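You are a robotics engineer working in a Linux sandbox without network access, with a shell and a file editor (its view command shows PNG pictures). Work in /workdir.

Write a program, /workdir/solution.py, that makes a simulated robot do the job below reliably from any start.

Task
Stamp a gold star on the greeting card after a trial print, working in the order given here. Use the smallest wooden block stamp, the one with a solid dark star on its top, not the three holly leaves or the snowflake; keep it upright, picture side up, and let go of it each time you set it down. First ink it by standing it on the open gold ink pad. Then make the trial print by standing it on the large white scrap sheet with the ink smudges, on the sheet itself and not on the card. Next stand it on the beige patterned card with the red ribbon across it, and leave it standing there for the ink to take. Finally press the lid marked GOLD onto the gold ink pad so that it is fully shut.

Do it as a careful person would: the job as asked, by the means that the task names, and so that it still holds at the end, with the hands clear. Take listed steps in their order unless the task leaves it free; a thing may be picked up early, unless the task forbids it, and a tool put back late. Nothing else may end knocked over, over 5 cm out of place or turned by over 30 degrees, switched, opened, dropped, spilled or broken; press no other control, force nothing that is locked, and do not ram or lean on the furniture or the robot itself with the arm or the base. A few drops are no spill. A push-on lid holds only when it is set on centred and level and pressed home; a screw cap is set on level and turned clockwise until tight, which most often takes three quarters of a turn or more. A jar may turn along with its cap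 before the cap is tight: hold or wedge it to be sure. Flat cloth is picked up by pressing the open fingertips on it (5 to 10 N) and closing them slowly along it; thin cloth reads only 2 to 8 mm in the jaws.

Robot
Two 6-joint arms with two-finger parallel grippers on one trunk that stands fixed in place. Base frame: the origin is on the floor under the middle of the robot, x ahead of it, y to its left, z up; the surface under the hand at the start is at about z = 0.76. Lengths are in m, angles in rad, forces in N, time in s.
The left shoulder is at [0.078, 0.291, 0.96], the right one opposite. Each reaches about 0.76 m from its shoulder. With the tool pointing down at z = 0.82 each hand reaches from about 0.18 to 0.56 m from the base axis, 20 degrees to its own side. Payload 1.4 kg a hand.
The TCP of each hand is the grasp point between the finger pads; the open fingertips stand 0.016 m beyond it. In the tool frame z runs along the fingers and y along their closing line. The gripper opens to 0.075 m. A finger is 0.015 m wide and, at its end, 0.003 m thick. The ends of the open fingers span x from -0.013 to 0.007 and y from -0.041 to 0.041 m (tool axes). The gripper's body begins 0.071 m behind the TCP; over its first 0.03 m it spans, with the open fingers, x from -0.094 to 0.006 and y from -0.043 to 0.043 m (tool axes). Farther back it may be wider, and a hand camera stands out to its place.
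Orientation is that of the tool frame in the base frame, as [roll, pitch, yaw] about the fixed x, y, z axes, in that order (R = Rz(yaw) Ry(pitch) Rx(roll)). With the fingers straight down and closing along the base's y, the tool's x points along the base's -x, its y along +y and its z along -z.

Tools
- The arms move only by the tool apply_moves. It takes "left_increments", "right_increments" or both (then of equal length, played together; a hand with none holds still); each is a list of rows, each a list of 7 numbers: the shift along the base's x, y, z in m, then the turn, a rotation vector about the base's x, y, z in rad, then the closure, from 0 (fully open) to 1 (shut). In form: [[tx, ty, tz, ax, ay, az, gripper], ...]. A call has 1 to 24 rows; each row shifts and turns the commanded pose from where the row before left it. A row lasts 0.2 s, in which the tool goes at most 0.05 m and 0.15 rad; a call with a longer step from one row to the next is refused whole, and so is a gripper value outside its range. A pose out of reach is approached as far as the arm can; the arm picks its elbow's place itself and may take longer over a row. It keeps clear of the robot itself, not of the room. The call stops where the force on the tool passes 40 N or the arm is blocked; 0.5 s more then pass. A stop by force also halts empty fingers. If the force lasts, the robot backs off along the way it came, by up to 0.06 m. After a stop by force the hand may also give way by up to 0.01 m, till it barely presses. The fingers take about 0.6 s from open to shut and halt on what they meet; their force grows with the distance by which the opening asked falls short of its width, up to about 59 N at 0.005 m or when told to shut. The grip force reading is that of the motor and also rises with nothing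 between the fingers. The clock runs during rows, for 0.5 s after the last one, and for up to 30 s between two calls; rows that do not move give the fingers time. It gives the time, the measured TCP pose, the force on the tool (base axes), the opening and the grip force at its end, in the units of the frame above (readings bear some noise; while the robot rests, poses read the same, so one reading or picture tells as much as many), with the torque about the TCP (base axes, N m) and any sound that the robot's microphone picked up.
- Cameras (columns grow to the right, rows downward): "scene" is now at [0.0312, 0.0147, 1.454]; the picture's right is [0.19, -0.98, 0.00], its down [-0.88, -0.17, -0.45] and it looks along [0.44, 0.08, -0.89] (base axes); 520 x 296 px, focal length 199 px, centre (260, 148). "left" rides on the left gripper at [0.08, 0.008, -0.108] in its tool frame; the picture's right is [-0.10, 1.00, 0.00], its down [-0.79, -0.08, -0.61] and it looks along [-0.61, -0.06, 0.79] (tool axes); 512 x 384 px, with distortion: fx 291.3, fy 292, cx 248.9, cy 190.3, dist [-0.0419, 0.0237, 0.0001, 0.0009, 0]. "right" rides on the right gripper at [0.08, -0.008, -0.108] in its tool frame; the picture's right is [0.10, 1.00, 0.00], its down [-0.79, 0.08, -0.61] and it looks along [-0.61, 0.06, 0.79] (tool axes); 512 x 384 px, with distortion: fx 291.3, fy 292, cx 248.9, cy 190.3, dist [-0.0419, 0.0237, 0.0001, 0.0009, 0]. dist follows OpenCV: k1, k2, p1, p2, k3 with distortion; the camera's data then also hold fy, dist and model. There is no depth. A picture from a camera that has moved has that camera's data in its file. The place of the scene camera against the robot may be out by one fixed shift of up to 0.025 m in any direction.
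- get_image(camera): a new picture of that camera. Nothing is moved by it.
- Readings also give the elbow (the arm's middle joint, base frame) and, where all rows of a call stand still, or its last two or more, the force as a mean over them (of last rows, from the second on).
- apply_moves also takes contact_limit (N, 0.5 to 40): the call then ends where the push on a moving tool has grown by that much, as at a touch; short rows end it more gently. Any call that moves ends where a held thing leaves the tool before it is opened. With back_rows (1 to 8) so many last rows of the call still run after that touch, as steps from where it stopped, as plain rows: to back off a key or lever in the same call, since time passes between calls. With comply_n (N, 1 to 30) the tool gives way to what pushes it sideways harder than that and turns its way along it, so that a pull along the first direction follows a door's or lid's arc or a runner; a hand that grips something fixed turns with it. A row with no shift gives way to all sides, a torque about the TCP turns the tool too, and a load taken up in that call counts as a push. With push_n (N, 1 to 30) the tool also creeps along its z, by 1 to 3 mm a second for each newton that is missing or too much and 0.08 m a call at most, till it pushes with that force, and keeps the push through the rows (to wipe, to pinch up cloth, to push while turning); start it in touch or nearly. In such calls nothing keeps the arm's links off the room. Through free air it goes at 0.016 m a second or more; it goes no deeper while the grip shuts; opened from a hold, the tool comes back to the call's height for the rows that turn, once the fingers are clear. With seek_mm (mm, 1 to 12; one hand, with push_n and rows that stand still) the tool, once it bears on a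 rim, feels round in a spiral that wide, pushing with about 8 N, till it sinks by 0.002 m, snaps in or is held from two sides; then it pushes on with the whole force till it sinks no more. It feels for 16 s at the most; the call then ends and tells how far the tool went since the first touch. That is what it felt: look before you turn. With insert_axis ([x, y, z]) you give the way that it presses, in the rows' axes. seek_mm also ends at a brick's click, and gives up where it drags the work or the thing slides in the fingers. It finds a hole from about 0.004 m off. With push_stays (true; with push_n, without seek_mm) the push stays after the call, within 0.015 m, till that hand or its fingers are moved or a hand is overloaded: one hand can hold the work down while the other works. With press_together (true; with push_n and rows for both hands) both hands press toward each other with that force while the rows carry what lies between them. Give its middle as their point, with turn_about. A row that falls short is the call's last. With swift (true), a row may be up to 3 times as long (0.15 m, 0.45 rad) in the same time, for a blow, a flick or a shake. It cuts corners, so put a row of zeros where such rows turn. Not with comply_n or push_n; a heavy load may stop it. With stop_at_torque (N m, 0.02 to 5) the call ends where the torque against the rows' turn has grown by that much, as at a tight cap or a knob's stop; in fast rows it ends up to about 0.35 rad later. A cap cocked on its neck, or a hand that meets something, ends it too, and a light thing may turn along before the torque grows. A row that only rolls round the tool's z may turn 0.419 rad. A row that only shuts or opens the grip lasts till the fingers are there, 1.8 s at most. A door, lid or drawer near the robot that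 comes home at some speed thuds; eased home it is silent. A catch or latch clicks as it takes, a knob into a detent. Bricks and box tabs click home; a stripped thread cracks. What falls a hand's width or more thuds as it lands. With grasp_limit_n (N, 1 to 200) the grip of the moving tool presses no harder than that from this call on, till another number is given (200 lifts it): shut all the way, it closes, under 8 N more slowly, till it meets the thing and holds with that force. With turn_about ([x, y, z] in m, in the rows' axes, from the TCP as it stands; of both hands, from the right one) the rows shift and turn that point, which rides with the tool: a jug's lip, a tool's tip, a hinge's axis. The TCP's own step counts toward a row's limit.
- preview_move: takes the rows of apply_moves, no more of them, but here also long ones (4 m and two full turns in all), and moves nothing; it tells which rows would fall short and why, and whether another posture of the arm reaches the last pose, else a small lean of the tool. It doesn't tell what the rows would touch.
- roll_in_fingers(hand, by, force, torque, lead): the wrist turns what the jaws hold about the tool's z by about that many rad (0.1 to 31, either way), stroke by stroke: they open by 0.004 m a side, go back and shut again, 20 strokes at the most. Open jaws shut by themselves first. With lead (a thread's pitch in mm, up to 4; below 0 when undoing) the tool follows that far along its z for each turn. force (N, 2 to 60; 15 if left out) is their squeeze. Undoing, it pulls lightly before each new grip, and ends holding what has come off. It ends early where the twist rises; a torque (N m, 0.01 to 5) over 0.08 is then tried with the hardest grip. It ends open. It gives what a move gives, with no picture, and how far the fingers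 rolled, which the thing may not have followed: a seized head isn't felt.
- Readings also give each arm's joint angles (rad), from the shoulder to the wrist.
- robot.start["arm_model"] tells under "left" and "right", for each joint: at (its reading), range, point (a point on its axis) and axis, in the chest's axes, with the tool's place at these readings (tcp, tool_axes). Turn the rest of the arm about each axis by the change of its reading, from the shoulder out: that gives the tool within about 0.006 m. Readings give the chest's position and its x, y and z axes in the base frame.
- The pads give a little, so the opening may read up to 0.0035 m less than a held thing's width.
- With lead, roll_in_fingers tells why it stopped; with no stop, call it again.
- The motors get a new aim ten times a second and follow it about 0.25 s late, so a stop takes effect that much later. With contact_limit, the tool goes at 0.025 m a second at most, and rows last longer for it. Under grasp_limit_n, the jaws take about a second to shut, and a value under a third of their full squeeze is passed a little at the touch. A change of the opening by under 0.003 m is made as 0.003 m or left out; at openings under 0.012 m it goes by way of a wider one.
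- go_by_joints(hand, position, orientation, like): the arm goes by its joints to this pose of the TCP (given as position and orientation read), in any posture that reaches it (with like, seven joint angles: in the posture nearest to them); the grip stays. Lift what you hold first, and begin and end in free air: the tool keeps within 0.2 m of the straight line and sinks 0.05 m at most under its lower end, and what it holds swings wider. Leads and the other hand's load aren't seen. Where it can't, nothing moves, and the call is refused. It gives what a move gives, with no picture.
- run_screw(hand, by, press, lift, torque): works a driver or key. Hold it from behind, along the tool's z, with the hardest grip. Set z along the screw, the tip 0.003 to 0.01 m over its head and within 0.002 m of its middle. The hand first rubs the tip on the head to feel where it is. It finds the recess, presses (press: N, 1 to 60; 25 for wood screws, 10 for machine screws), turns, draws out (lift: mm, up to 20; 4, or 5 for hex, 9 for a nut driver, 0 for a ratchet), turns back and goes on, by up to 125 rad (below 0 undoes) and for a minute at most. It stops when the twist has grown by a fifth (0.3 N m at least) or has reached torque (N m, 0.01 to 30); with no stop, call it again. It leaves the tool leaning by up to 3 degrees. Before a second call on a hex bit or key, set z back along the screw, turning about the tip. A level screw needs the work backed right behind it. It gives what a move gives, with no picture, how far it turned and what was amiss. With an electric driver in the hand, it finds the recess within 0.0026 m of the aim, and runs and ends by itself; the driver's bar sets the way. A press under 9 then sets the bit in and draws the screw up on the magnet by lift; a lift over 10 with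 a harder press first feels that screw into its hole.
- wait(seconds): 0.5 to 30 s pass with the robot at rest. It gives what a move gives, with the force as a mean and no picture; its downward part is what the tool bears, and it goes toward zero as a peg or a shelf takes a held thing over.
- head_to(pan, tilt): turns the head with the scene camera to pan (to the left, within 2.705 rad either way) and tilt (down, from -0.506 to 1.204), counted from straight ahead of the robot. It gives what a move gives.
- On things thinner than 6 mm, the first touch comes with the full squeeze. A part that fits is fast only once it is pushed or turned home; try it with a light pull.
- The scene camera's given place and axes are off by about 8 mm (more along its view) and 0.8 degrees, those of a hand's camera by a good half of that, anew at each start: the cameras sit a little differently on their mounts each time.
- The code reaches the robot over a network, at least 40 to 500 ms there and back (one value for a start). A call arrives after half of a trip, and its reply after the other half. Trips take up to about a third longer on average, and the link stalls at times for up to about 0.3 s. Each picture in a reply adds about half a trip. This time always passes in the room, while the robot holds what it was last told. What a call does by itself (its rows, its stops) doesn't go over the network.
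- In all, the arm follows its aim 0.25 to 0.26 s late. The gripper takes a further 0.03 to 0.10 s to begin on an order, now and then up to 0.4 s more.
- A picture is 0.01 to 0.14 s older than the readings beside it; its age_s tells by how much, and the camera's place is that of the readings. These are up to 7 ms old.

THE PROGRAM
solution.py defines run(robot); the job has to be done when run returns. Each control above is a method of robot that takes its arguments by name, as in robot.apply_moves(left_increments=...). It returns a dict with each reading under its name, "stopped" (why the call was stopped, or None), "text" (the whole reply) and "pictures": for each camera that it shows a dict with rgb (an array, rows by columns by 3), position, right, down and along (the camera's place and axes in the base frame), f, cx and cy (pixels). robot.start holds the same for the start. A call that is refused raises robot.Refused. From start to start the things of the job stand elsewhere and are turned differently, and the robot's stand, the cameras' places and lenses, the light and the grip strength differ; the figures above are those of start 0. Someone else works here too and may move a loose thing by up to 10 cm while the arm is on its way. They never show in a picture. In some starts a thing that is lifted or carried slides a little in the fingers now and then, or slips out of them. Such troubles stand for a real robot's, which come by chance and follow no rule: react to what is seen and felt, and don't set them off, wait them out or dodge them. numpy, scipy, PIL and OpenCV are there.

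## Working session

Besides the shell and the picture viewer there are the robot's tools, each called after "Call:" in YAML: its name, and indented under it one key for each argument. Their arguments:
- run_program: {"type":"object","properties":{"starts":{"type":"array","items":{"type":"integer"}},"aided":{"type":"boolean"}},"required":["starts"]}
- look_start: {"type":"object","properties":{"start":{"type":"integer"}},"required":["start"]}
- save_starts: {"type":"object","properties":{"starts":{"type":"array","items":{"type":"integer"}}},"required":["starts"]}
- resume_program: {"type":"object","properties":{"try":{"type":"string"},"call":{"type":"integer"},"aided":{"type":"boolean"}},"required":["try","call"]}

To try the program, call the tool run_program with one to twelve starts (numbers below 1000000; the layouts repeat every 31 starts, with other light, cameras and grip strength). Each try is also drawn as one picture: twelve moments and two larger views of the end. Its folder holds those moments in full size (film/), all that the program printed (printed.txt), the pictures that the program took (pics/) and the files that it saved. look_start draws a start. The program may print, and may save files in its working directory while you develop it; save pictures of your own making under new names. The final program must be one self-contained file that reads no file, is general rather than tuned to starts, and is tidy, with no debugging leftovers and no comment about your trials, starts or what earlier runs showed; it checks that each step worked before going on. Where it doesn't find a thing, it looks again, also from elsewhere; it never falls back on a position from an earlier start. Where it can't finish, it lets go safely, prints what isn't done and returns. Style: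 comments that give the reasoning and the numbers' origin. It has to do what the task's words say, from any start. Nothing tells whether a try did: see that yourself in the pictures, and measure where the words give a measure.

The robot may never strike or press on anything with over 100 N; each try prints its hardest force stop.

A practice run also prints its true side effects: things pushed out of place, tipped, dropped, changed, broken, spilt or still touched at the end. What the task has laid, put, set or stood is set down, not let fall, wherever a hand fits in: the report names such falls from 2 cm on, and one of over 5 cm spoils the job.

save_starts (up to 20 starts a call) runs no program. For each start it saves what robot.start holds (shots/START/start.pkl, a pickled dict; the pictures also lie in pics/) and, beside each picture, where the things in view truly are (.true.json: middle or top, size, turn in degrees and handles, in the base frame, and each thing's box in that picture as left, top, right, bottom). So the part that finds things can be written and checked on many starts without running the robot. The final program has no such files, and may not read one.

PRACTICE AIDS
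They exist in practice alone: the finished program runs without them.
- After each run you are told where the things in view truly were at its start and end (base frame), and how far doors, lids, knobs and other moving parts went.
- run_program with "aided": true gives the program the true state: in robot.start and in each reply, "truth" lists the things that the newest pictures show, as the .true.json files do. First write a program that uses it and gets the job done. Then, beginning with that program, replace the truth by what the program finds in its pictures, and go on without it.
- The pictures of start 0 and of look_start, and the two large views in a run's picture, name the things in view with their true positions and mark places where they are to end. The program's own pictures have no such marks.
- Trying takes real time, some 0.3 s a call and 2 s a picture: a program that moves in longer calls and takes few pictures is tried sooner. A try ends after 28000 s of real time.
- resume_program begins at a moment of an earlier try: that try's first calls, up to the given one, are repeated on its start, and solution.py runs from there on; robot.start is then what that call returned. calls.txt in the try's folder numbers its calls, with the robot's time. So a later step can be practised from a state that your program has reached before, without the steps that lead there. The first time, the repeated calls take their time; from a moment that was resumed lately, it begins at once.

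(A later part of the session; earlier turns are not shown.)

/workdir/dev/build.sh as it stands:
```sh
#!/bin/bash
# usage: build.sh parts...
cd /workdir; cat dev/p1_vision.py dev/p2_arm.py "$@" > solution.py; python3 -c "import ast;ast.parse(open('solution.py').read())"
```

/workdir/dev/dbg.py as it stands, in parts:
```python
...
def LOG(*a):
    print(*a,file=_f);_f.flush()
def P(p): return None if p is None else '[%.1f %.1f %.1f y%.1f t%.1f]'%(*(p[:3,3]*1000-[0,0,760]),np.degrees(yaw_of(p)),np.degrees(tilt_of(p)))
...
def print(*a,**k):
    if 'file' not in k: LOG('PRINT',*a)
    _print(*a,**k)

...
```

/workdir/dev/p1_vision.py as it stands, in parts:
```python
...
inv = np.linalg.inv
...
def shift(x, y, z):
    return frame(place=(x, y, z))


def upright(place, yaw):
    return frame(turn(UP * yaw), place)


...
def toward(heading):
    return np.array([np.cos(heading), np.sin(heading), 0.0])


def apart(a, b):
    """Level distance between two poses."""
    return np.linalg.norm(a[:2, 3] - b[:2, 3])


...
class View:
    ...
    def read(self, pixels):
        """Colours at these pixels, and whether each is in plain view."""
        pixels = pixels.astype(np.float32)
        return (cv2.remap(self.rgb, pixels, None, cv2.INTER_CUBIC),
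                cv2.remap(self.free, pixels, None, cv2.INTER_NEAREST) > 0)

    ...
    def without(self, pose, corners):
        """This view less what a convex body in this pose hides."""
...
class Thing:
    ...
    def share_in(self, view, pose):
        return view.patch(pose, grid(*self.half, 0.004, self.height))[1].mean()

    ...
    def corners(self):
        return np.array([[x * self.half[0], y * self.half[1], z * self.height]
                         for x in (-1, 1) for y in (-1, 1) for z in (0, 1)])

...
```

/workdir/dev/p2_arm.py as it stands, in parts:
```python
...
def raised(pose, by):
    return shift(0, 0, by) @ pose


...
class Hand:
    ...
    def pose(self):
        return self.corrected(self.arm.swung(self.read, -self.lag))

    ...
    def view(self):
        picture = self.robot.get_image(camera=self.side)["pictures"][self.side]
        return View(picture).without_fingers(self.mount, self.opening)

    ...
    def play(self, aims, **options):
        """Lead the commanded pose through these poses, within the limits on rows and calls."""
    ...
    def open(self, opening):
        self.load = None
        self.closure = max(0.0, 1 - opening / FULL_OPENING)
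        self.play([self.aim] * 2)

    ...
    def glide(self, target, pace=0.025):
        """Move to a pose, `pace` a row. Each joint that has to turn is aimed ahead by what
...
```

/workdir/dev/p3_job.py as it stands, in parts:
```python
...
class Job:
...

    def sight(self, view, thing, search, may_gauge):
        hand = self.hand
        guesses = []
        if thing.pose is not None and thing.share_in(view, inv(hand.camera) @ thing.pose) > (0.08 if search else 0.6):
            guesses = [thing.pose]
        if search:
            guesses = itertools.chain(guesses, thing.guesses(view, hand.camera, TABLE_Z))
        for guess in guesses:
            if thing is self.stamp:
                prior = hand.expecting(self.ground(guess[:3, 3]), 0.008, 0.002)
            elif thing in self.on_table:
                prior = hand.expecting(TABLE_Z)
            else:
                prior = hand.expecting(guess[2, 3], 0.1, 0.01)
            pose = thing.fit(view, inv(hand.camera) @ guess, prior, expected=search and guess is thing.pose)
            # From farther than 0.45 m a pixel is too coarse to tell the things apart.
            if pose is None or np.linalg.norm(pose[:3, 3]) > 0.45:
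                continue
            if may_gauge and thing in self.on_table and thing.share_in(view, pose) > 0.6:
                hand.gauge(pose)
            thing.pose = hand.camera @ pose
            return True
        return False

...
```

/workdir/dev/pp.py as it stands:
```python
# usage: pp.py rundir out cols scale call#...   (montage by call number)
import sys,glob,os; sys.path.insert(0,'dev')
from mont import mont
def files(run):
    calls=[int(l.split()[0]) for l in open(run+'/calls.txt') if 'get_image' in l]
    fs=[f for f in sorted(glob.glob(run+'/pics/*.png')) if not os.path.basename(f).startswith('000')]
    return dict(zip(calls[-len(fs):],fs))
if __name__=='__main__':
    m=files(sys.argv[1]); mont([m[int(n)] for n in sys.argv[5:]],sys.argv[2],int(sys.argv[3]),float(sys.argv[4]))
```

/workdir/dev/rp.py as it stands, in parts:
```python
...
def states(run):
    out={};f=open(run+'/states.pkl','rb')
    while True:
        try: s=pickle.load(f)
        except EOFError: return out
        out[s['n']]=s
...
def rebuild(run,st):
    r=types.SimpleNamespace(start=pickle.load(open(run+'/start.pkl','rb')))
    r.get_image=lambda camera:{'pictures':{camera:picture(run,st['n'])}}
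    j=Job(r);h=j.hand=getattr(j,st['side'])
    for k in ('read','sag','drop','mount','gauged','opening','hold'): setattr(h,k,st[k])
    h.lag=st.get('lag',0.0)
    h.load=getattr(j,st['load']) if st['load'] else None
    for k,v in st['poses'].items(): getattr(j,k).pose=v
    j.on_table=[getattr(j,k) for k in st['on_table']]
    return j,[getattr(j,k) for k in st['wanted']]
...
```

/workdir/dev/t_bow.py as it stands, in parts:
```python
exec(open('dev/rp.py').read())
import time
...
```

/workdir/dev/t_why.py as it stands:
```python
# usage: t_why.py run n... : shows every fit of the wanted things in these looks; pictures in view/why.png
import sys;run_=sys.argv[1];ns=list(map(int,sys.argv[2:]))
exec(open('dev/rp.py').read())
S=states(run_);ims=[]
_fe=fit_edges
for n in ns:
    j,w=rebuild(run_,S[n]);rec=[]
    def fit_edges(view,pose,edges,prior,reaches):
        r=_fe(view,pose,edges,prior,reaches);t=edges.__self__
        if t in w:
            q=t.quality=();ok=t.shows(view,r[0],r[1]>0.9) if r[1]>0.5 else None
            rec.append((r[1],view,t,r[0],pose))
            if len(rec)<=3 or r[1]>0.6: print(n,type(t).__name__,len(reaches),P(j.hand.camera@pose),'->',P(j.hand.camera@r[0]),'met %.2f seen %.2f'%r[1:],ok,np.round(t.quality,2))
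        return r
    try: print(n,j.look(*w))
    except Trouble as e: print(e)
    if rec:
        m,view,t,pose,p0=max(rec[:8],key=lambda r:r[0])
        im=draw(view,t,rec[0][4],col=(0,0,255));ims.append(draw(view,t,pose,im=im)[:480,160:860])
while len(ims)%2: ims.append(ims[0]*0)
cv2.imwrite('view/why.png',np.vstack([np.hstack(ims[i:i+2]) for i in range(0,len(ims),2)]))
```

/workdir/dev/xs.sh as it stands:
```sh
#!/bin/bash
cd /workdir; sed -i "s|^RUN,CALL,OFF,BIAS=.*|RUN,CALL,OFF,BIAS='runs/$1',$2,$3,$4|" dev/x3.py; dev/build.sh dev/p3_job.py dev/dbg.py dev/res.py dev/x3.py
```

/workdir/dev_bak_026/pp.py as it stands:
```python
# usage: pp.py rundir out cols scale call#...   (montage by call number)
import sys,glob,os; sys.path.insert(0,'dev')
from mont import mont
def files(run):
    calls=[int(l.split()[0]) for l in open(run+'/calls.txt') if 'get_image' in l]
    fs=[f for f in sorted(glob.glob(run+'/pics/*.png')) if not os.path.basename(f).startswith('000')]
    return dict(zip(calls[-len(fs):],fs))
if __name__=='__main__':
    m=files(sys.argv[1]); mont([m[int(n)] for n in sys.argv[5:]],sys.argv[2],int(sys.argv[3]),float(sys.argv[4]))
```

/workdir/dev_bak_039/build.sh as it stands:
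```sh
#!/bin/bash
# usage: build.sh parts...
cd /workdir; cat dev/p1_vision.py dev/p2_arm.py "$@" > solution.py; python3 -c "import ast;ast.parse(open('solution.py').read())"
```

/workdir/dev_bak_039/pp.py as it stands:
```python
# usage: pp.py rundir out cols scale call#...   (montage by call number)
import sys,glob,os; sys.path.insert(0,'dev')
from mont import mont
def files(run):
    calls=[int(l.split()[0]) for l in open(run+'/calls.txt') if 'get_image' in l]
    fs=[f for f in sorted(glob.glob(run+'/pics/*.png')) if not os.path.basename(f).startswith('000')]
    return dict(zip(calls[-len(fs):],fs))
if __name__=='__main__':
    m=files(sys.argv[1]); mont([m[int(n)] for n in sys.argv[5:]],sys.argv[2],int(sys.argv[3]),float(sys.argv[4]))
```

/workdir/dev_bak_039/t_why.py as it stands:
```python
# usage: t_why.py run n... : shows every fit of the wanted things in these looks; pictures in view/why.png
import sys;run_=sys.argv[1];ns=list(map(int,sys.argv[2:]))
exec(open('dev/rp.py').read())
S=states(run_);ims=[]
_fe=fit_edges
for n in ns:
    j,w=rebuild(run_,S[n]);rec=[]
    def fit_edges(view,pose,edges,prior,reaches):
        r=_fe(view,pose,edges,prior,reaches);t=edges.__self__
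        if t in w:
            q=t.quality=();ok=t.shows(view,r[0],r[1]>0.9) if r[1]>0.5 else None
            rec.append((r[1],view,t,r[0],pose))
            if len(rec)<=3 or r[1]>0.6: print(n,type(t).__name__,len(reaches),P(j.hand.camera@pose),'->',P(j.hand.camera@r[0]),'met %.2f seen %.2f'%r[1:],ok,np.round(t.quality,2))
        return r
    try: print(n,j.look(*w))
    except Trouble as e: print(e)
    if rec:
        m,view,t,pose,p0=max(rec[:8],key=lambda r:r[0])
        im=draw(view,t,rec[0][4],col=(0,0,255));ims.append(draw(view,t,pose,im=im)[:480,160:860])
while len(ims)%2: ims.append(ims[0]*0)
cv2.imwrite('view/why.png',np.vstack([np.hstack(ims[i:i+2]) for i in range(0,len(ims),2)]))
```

View /workdir/view/a.png

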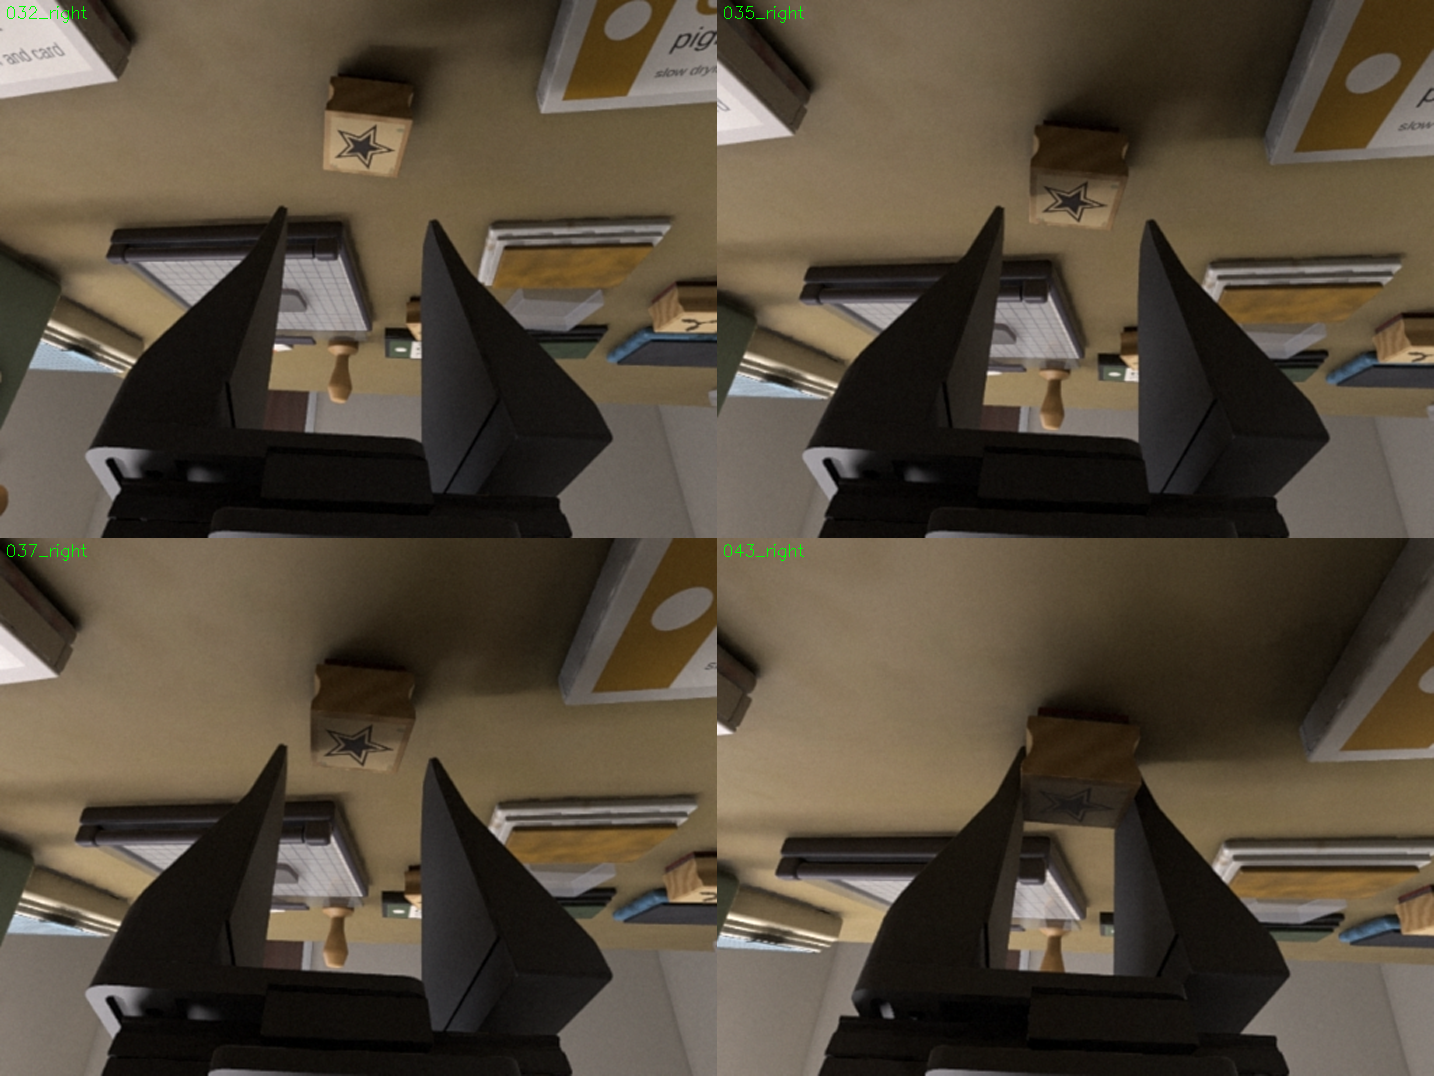

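```bash
cd /workdir; cat > dev/t_gauge.py <<'E'
exec(open('dev/rp.py').read())
import glob
rows=[]
for run in sorted(sum([glob.glob(p) for p in sys.argv[1:]],[])):
    S=states(run);ns=sorted(S)
    j=Job(types.SimpleNamespace(start=pickle.load(open(run+'/start.pkl','rb'))))
    for a,b in zip(ns,ns[1:]):
        s,t=S[a],S[b]
        if s['side']!=t['side'] or not s['gauged']: continue
        h=getattr(j,s['side'])
        for k in ('read','sag','drop','mount','lag'): setattr(h,k,t[k] if k in('sag','drop') else s[k])
        if abs(t['drop']-s['drop'])<1e-9: continue
        cam=h.camera
        c=[(apart(s['poses'][k],h.pose) if s['poses'][k] is not None else 1,k) for k in s['on_table'] if s['after'][k] is not None and (s['poses'][k] is None or not np.allclose(s['after'][k],s['poses'][k])) and k!=s['load']]
        if not c: continue
        k=min(c)[1];d=s['after'][k][:3,3]-cam[:3,3];dist=np.linalg.norm(d)
        prev=S[ns[ns.index(a)-1]]
        mv=np.linalg.norm(prev['read'][:3,3]-s['read'][:3,3]) if prev['side']==s['side'] else 1
        rows.append((k,dist,np.degrees(np.arcsin(-d[2]/dist)),(t['drop']-s['drop'])*1000,np.degrees(np.linalg.norm(t['sag']-s['sag'])),mv,run,a))
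for k in ('pad','lid','card'):
    for lo,hi in ((0,30),(30,35),(35,40),(40,45),(45,55),(55,90)):
        r=[x for x in rows if x[0]==k and lo<=x[2]<hi and x[5]<0.04]
        if r:
            a=np.array([x[1:5] for x in r]);print(k,lo,hi,len(r),'dist %.2f'%a[:,0].mean(),'ddrop mean %.1f rms %.1f max %.1f'%(a[:,2].mean(),np.sqrt((a[:,2]**2).mean()),np.abs(a[:,2]).max()),'dsag rms %.2f max %.2f'%(np.sqrt((a[:,3]**2).mean()),a[:,3].max()))
for x in rows:
    if x[5]<0.04 and (abs(x[3])>3.5 or x[4]>1.5): print(x[0],np.round(x[1:6],2),x[6:])
E
python3 dev/t_gauge.py 'runs/038_*' 'runs/039_*' 'runs/04[01]_*'
```

```text
pad 0 30 12 dist 0.25 ddrop mean -1.5 rms 2.7 max 6.3 dsag rms 0.72 max 1.85
pad 30 35 3 dist 0.20 ddrop mean -0.6 rms 0.8 max 1.0 dsag rms 0.33 max 0.50
pad 35 40 5 dist 0.19 ddrop mean 0.6 rms 0.7 max 1.3 dsag rms 0.25 max 0.34
pad 40 45 12 dist 0.17 ddrop mean 0.1 rms 0.8 max 1.5 dsag rms 0.50 max 0.89
pad 45 55 49 dist 0.21 ddrop mean 0.4 rms 1.7 max 6.2 dsag rms 0.35 max 0.90
pad 55 90 134 dist 0.23 ddrop mean 0.0 rms 0.6 max 2.7 dsag rms 0.32 max 0.99
lid 0 30 5 dist 0.22 ddrop mean 1.3 rms 1.5 max 2.4 dsag rms 1.35 max 1.79
lid 30 35 7 dist 0.20 ddrop mean -0.3 rms 1.3 max 2.9 dsag rms 0.70 max 1.67
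lid 35 40 11 dist 0.20 ddrop mean 0.1 rms 0.8 max 2.2 dsag rms 0.53 max 1.50
lid 40 45 19 dist 0.18 ddrop mean 0.1 rms 0.5 max 0.9 dsag rms 0.20 max 0.41
lid 45 55 12 dist 0.19 ddrop mean 0.2 rms 0.5 max 0.9 dsag rms 0.16 max 0.21
lid 55 90 54 dist 0.29 ddrop mean -0.0 rms 0.7 max 3.9 dsag rms 0.21 max 0.62
card 0 30 4 dist 0.32 ddrop mean -0.6 rms 0.6 max 0.9 dsag rms 0.42 max 0.51
card 30 35 8 dist 0.31 ddrop mean 0.2 rms 0.6 max 0.9 dsag rms 0.56 max 0.67
card 35 40 8 dist 0.31 ddrop mean 1.2 rms 1.6 max 2.7 dsag rms 0.83 max 1.12
card 40 45 6 dist 0.29 ddrop mean -0.2 rms 0.5 max 1.2 dsag rms 0.13 max 0.19
card 45 55 49 dist 0.33 ddrop mean -0.2 rms 0.6 max 3.1 dsag rms 0.16 max 0.38
card 55 90 44 dist 0.18 ddrop mean 0.0 rms 0.5 max 1.8 dsag rms 0.28 max 0.58
pad [ 0.17 47.15  5.15  0.51  0.02] ('runs/039_start21', 63)
pad [ 0.21 26.92 -6.25  1.85  0.02] ('runs/039_start21', 137)
pad [ 0.17 47.52  6.25  0.57  0.02] ('runs/040_start15', 59)
lid [ 0.23 35.34 -0.51  1.5   0.03] ('runs/041_start103', 25)
lid [ 0.22 27.55  2.39  1.79  0.03] ('runs/041_start103', 30)
pad [ 0.29 24.74 -5.7   1.23  0.03] ('runs/041_start104', 26)
lid [ 0.24 33.86 -2.93  1.67  0.03] ('runs/041_start125', 28)
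lid [ 0.22 28.45  0.84  1.67  0.02] ('runs/041_start125', 33)
lid [ 0.32 66.57  3.86  0.15  0.  ] ('runs/041_start126', 51)
pad [ 0.2  50.23  6.07  0.43  0.03] ('runs/041_start126', 62)
```

```bash
cd /workdir; f(){ grep -A$3 -m1 "^ #$2 " runs/$1/log.txt | cut -c1-200; echo; }; f 039_start21 61 8; f 040_start15 57 8; f 041_start126 60 8; python3 dev/t_why.py runs/040_start15 59 >/dev/null; python3 dev/pp.py runs/040_start15 view/a.png 2 1.2 57 59
```

```text
 #61 r tips [546.2 -56.7  73.6] h28 sag [2.3 2.8] d-0.8 OK Stamp [548.7 -53.5 16.5 y-62.3 t0.0] q[0.95, 0.61] 
  closed in 0.050 off [2.5 3.2 4.2]
 #63 r tips [550.  -53.5  47.2] h28 sag [2.2 2.3] d4.3 OK Stamp [545.3 -56.5 15.9 y-62.4 t0.0] q[0.93, 0.56] 
 #65 r tips [542.4 -57.1  44.3] h28 sag [2.2 2.3] d4.3 OK Stamp [546.1 -55.4 16.0 y-62.1 t0.0] q[0.95, 0.52] 
 #67 r tips [549.5 -53.3  54.8] h28 sag [2.2 2.3] d4.3 OK Stamp [545.8 -56.2 16.0 y-62.3 t0.0] q[0.95, 0.54] 
 #69 r tips [543.8 -57.7  44.9] h28 sag [2.2 2.3] d4.3 OK Stamp [545.8 -56.0 15.9 y-62.1 t0.0] q[0.96, 0.51] 
  closed in 0.022 off [2.1 1.7 4.3]
  closed in 0.000 off [-0.7 -0.  -1.5]
   #72 t=123.0 {'grasp_limit_n': 25} [542.9 -56.6 809. ] [-2.7, -0.7, -0.1] 0.0313 []

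 #57 r tips [557.2 -66.9  76.2] h24 sag [0.6 5.1] d1.6 OK Stamp [560.7 -65.9 16.5 y-65.8 t0.0] q[0.95, 0.55] 
  closed in 0.050 off [3.4 0.9 1.5]
 #59 r tips [561.4 -64.7  46.7] h24 sag [0.3 4.6] d7.8 OK Stamp [555.7 -68.1 16.1 y-65.8 t0.0] q[0.92, 0.56] 
 #61 r tips [551.6 -70.   42.4] h24 sag [0.3 4.6] d7.8 OK Stamp [558.0 -67.8 15.9 y-65.6 t0.0] q[0.95, 0.49] 
 #63 r tips [560.2 -67.6  51.9] h24 sag [0.3 4.6] d7.8 OK Stamp [556.2 -68.4 16.0 y-65.7 t0.0] q[0.95, 0.51] 
 #65 r tips [556.2 -68.4  45.9] h24 sag [0.3 4.6] d7.8 OK Stamp [556.7 -67.5 16.0 y-65.7 t0.0] q[0.96, 0.51] 
  closed in 0.022 off [0.6 0.9 3.3]
  closed in 0.000 off [-0.8  0.9 -1.4]
   #68 t=130.2 {'grasp_limit_n': 25} [554.2 -68.8 811.8] [0.3, 0.7, 0.3] 0.0316 []

Traceback (most recent call last):
  File "/workdir/dev/t_why.py", line 21, in <module>
    cv2.imwrite('view/why.png',np.vstack([np.hstack(ims[i:i+2]) for i in range(0,len(ims),2)]))
                               ~~~~~~~~~^^^^^^^^^^^^^^^^^^^^^^^^^^^^^^^^^^^^^^^^^^^^^^^^^^^^^^
ValueError: need at least one array to concatenate
```

```bash
cd /workdir; python3 - <<'E'
s=open('dev/t_gauge.py').read()
s=s.replace("        rows.append((k,","""        jj,_=rebuild(run,s);hh=jj.hand;v=hh.view()
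        if hh.load: v=v.without(inv(hh.mount)@s['hold2'],hh.load.corners())
        if jj.stamp.pose is not None and hh.load is not jj.stamp: v=v.without(inv(hh.camera)@jj.stamp.pose,jj.stamp.corners())
        SH[run,a]=getattr(jj,k).share_in(v,inv(cam)@s['after'][k])
        rows.append((k,""").replace("rows=[]","rows=[];SH={}")
s=s[:s.index("for k in ('pad','lid','card'):")]+"""
for k in ('pad','lid','card'):
    for lo,hi in ((0,.65),(.65,.7),(.7,.75),(.75,.8),(.8,.9),(.9,1.1)):
        r=[x for x in rows if x[0]==k and x[2]>35 and lo<=SH[x[6],x[7]]<hi and x[5]<0.04]
        if r:
            a=np.array([x[1:5] for x in r]);print(k,lo,hi,len(r),'dist %.2f'%a[:,0].mean(),'ddrop mean %.1f rms %.1f max %.1f'%(a[:,2].mean(),np.sqrt((a[:,2]**2).mean()),np.abs(a[:,2]).max()),'dsag rms %.2f max %.2f'%(np.sqrt((a[:,3]**2).mean()),a[:,3].max()))
r=[x for x in rows if x[2]>35 and SH[x[6],x[7]]>0.8]
for lo,hi in ((0.04,.08),(.08,.15),(.15,.5)):
    a=np.array([x[1:5] for x in r if lo<x[5]<hi]);print('move',lo,hi,len(a),'ddrop rms %.1f max %.1f'%(np.sqrt((a[:,2]**2).mean()),np.abs(a[:,2]).max()),'dsag rms %.2f max %.2f'%(np.sqrt((a[:,3]**2).mean()),a[:,3].max()))
for x in rows:
    if x[5]<0.04 and (abs(x[3])>3.5 or x[4]>1.5): print(x[0],np.round(x[1:6],2),round(SH[x[6],x[7]],2),x[6:])
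"""
open('dev/t_gauge2.py','w').write(s)
E
python3 dev/t_gauge2.py 'runs/038_*' 'runs/039_*' 'runs/04[01]_*'
```

```text
pad 0 0.65 56 dist 0.20 ddrop mean 0.4 rms 1.5 max 6.2 dsag rms 0.37 max 0.79
pad 0.65 0.7 87 dist 0.23 ddrop mean 0.1 rms 0.8 max 3.5 dsag rms 0.37 max 0.99
pad 0.7 0.75 17 dist 0.20 ddrop mean -0.2 rms 1.1 max 3.2 dsag rms 0.33 max 0.64
pad 0.75 0.8 1 dist 0.21 ddrop mean -0.8 rms 0.8 max 0.8 dsag rms 0.48 max 0.48
pad 0.8 0.9 11 dist 0.24 ddrop mean -0.0 rms 0.4 max 1.0 dsag rms 0.26 max 0.78
pad 0.9 1.1 28 dist 0.24 ddrop mean 0.1 rms 0.2 max 0.7 dsag rms 0.10 max 0.28
lid 0 0.65 1 dist 0.19 ddrop mean -0.3 rms 0.3 max 0.3 dsag rms 0.16 max 0.16
lid 0.7 0.75 2 dist 0.28 ddrop mean 1.1 rms 1.5 max 2.2 dsag rms 0.15 max 0.20
lid 0.75 0.8 1 dist 0.32 ddrop mean 0.2 rms 0.2 max 0.2 dsag rms 0.05 max 0.05
lid 0.8 0.9 12 dist 0.26 ddrop mean 0.2 rms 1.3 max 3.9 dsag rms 0.49 max 1.50
lid 0.9 1.1 80 dist 0.25 ddrop mean -0.0 rms 0.5 max 2.3 dsag rms 0.21 max 0.62
card 0 0.65 9 dist 0.19 ddrop mean 0.0 rms 0.2 max 0.5 dsag rms 0.42 max 0.91
card 0.65 0.7 38 dist 0.19 ddrop mean 0.2 rms 0.8 max 2.7 dsag rms 0.40 max 1.12
card 0.7 0.75 9 dist 0.29 ddrop mean -0.1 rms 0.9 max 2.0 dsag rms 0.40 max 0.75
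card 0.75 0.8 6 dist 0.26 ddrop mean -0.0 rms 0.2 max 0.3 dsag rms 0.12 max 0.17
card 0.8 0.9 17 dist 0.28 ddrop mean -0.3 rms 0.9 max 3.1 dsag rms 0.16 max 0.37
card 0.9 1.1 28 dist 0.37 ddrop mean -0.2 rms 0.5 max 1.1 dsag rms 0.14 max 0.27
move 0.04 0.08 114 ddrop rms 1.3 max 5.0 dsag rms 0.73 max 3.46
move 0.08 0.15 111 ddrop rms 2.1 max 5.8 dsag rms 0.56 max 1.48
move 0.15 0.5 83 ddrop rms 3.0 max 9.2 dsag rms 0.78 max 2.09
pad [ 0.17 47.15  5.15  0.51  0.02] 0.61 ('runs/039_start21', 63)
pad [ 0.21 26.92 -6.25  1.85  0.02] 0.62 ('runs/039_start21', 137)
pad [ 0.17 47.52  6.25  0.57  0.02] 0.62 ('runs/040_start15', 59)
lid [ 0.23 35.34 -0.51  1.5   0.03] 0.8 ('runs/041_start103', 25)
lid [ 0.22 27.55  2.39  1.79  0.03] 0.66 ('runs/041_start103', 30)
pad [ 0.29 24.74 -5.7   1.23  0.03] 0.75 ('runs/041_start104', 26)
lid [ 0.24 33.86 -2.93  1.67  0.03] 0.96 ('runs/041_start125', 28)
lid [ 0.22 28.45  0.84  1.67  0.02] 0.94 ('runs/041_start125', 33)
lid [ 0.32 66.57  3.86  0.15  0.  ] 0.81 ('runs/041_start126', 51)
pad [ 0.2  50.23  6.07  0.43  0.03] 0.64 ('runs/041_start126', 62)
```

```bash
cd /workdir; python3 - <<'E'
p='dev/p3_job.py';s=open(p).read()
old=s[s.index('    def sight(self, view, thing, search, may_gauge):'):s.index('        if search:\n')]
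new='''    def sight(self, view, thing, search, may_gauge):
        hand = self.hand

        def plain(pose):
            """Seen at under 35 degrees to the table, a thing's fit errs more than the readings drift."""
            steep = inv(pose)[2, 3] > 0.58 * np.linalg.norm(pose[:3, 3])
            return thing.share_in(view, pose) > 0.6 and (steep or not hand.gauged)

        guesses = []
        if thing.pose is not None:
            last = inv(hand.camera) @ thing.pose
            if plain(last) or search and thing.share_in(view, last) > 0.08:
                guesses = [thing.pose]
'''
s=s.replace(old,new)
s=s.replace("if may_gauge and thing in self.on_table and thing.share_in(view, pose) > 0.6:","if may_gauge and thing in self.on_table and plain(pose):")
open(p,'w').write(s)
E
sed -n '/def sight(self/,/def sight_blank/p' dev/p3_job.py; cat dev/t_rp.py
```

```text
    def sight(self, view, thing, search, may_gauge):
        hand = self.hand

        def plain(pose):
            """Seen at under 35 degrees to the table, a thing's fit errs more than the readings drift."""
            steep = inv(pose)[2, 3] > 0.58 * np.linalg.norm(pose[:3, 3])
            return thing.share_in(view, pose) > 0.6 and (steep or not hand.gauged)

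        guesses = []
        if thing.pose is not None:
            last = inv(hand.camera) @ thing.pose
            if plain(last) or search and thing.share_in(view, last) > 0.08:
                guesses = [thing.pose]
        if search:
            guesses = itertools.chain(guesses, thing.guesses(view, hand.camera, TABLE_Z))
        for guess in guesses:
            if thing is self.stamp:
                prior = hand.expecting(self.ground(guess[:3, 3]), 0.008, 0.002)
            elif thing in self.on_table:
                prior = hand.expecting(TABLE_Z)
            else:
                prior = hand.expecting(guess[2, 3], 0.1, 0.01)
            pose = thing.fit(view, inv(hand.camera) @ guess, prior, expected=search and guess is thing.pose)
            # From farther than 0.45 m a pixel is too coarse to tell the things apart.
            if pose is None or np.linalg.norm(pose[:3, 3]) > 0.45:
                continue
            if may_gauge and thing in self.on_table and plain(pose):
                hand.gauge(pose)
            thing.pose = hand.camera @ pose
            return True
        return False

    def sight_blank(self, view):
# replay looks of runs; print those whose outcome differs / fails. usage: t_rp.py filter run...
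import sys;flt=sys.argv[1];runs=sys.argv[2:]
exec(open('dev/rp.py').read())
import time
for run in runs:
    for n,st in states(run).items():
        if not eval(flt): continue
        j,w=rebuild(run,st);t=time.time()
        try: ok=j.look(*w)
        except Trouble as e: ok=str(e)
        print(run[5:],n,st['ok'],'->',ok,*['%s %s was %s %s'%(k,P(getattr(j,k).pose),P(st['after'][k]),np.round(np.array(getattr(getattr(j,k),'quality',()),float),2)) for k in st['wanted']],'hold %s %s'%(j.hand.hold[:3,3]*1000,np.round(np.array(j.hand.load.quality,float),2)[:2]) if st['load'] else '','%.1fs'%(time.time()-t))
```

```bash
cd /workdir; grep -h 'Beginning again\|Giving' runs/0{2[6-9],3,4}*/printed.txt | sort | uniq -c | sort -rn; ls -d runs/0{2[6-9],3,4}* | wc -l; grep -l 'slipped\|isn.t in the fingers' runs/*/printed.txt; grep -l 'been moved\|no longer' runs/0{3,4}*/printed.txt
```

```text
     21 Beginning again: the right arm fell short: out of reach.
      8 Beginning again: the GOLD lid is no longer where it was.
      6 Beginning again: the GOLD lid didn't snap home.
      4 Beginning again: the gold ink pad keeps out of sight.
      2 Giving up, as it went wrong too often. Not done: shut the ink pad, see that the stamp is still on the card.
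      2 Beginning again: the GOLD lid doesn't lie square on the pad.
      1 Giving up, as it went wrong too often. Not done: stamp the card, shut the ink pad, see that the stamp is still on the card.
      1 Giving up, as it went wrong too often. Not done: ink the stamp, make the trial print, stamp the card, shut the ink pad, see that the stamp is still on the card.
      1 Beginning again: the star stamp is no longer where it was.
      1 Beginning again: the stamp doesn't stand on the gold ink pad.
      1 Beginning again: the right arm fell short: stopped in row 6 (right hand): the held thing left the tool; the commanded pose is now the measured one.
      1 Beginning again: the right arm fell short: stopped in row 18 (right hand): the held thing left the tool; the commanded pose is now the measured one.
      1 Beginning again: the gold ink pad is no longer where it was.
      1 Beginning again: the GOLD lid is out of reach for this grip.
61
runs/008_start0/printed.txt
runs/037_start7/printed.txt
runs/039_start20/printed.txt
```

```bash
cd /workdir; cat > dev/fault.py <<'E'

# ======== dev only: fault injection
FAULT={'done':set()}
def _rng(j):
    if 'rng' not in FAULT:
        FAULT['rng']=np.random.default_rng(int(abs(j.robot.start['pictures']['left']['rgb'][::7,::7].astype(int).sum()))%100000)
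        r=FAULT['rng']
        FAULT['plan']={k:r.choice(v) for k,v in {'Pad':['drop','place','thing'],'Blank':['drop','place','thing'],'Card':['drop','place','thing'],'Lid':['place','place','thing']}.items()}
        LOG('PRINT FAULTS',FAULT['plan'])
    return FAULT['rng']
def _move(j,t):
    r=_rng(j);d=r.uniform(0.05,0.1)*toward(r.uniform(0,6.28))
    t.pose=shift(*d)@t.pose@upright((0,0,0),r.uniform(-0.4,0.4));LOG('PRINT FAULT moved',t.name,d*1000)
_br=Job.bring
def _br1(j,place,grip):
    r=_rng(j);h=j.hand;k='Lid' if h.load is j.lid else type(place).__name__
    if k not in FAULT['done']:
        if FAULT['plan'][k]=='place': FAULT['done'].add(k);_move(j,place)
        if FAULT['plan'][k]=='drop':
            FAULT['done'].add(k);f=r.uniform(0.1,0.9);d=(place.pose-h.pose)[:3,3]*[f,f,0]
            h.glide(raised(shift(*d)@h.pose,-0.012),0.012);LOG('PRINT FAULT drop',P(h.pose@h.hold))
            h.closure=0.5;h.play([h.aim]*3);h.closure=1.0;h.play([raised(h.aim,0.012)]);h.play([h.aim]*3)
    return _br(j,place,grip)
Job.bring=_br1
_pl=Job.plan
def _pl1(j,t,p):
    FAULT['k']='Lid' if t is j.lid else type(p).__name__
    return _pl(j,t,p)
Job.plan=_pl1
_tk=Job.take
def _tk1(j,t,g):
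    _rng(j);k=FAULT['k']
    if k not in FAULT['done'] and FAULT['plan'][k]=='thing': FAULT['done'].add(k);_move(j,t)
    return _tk(j,t,g)
Job.take=_tk1
E
dev/build.sh dev/p3_job.py dev/dbg.py dev/fault.py
```

```text
(no output)
```

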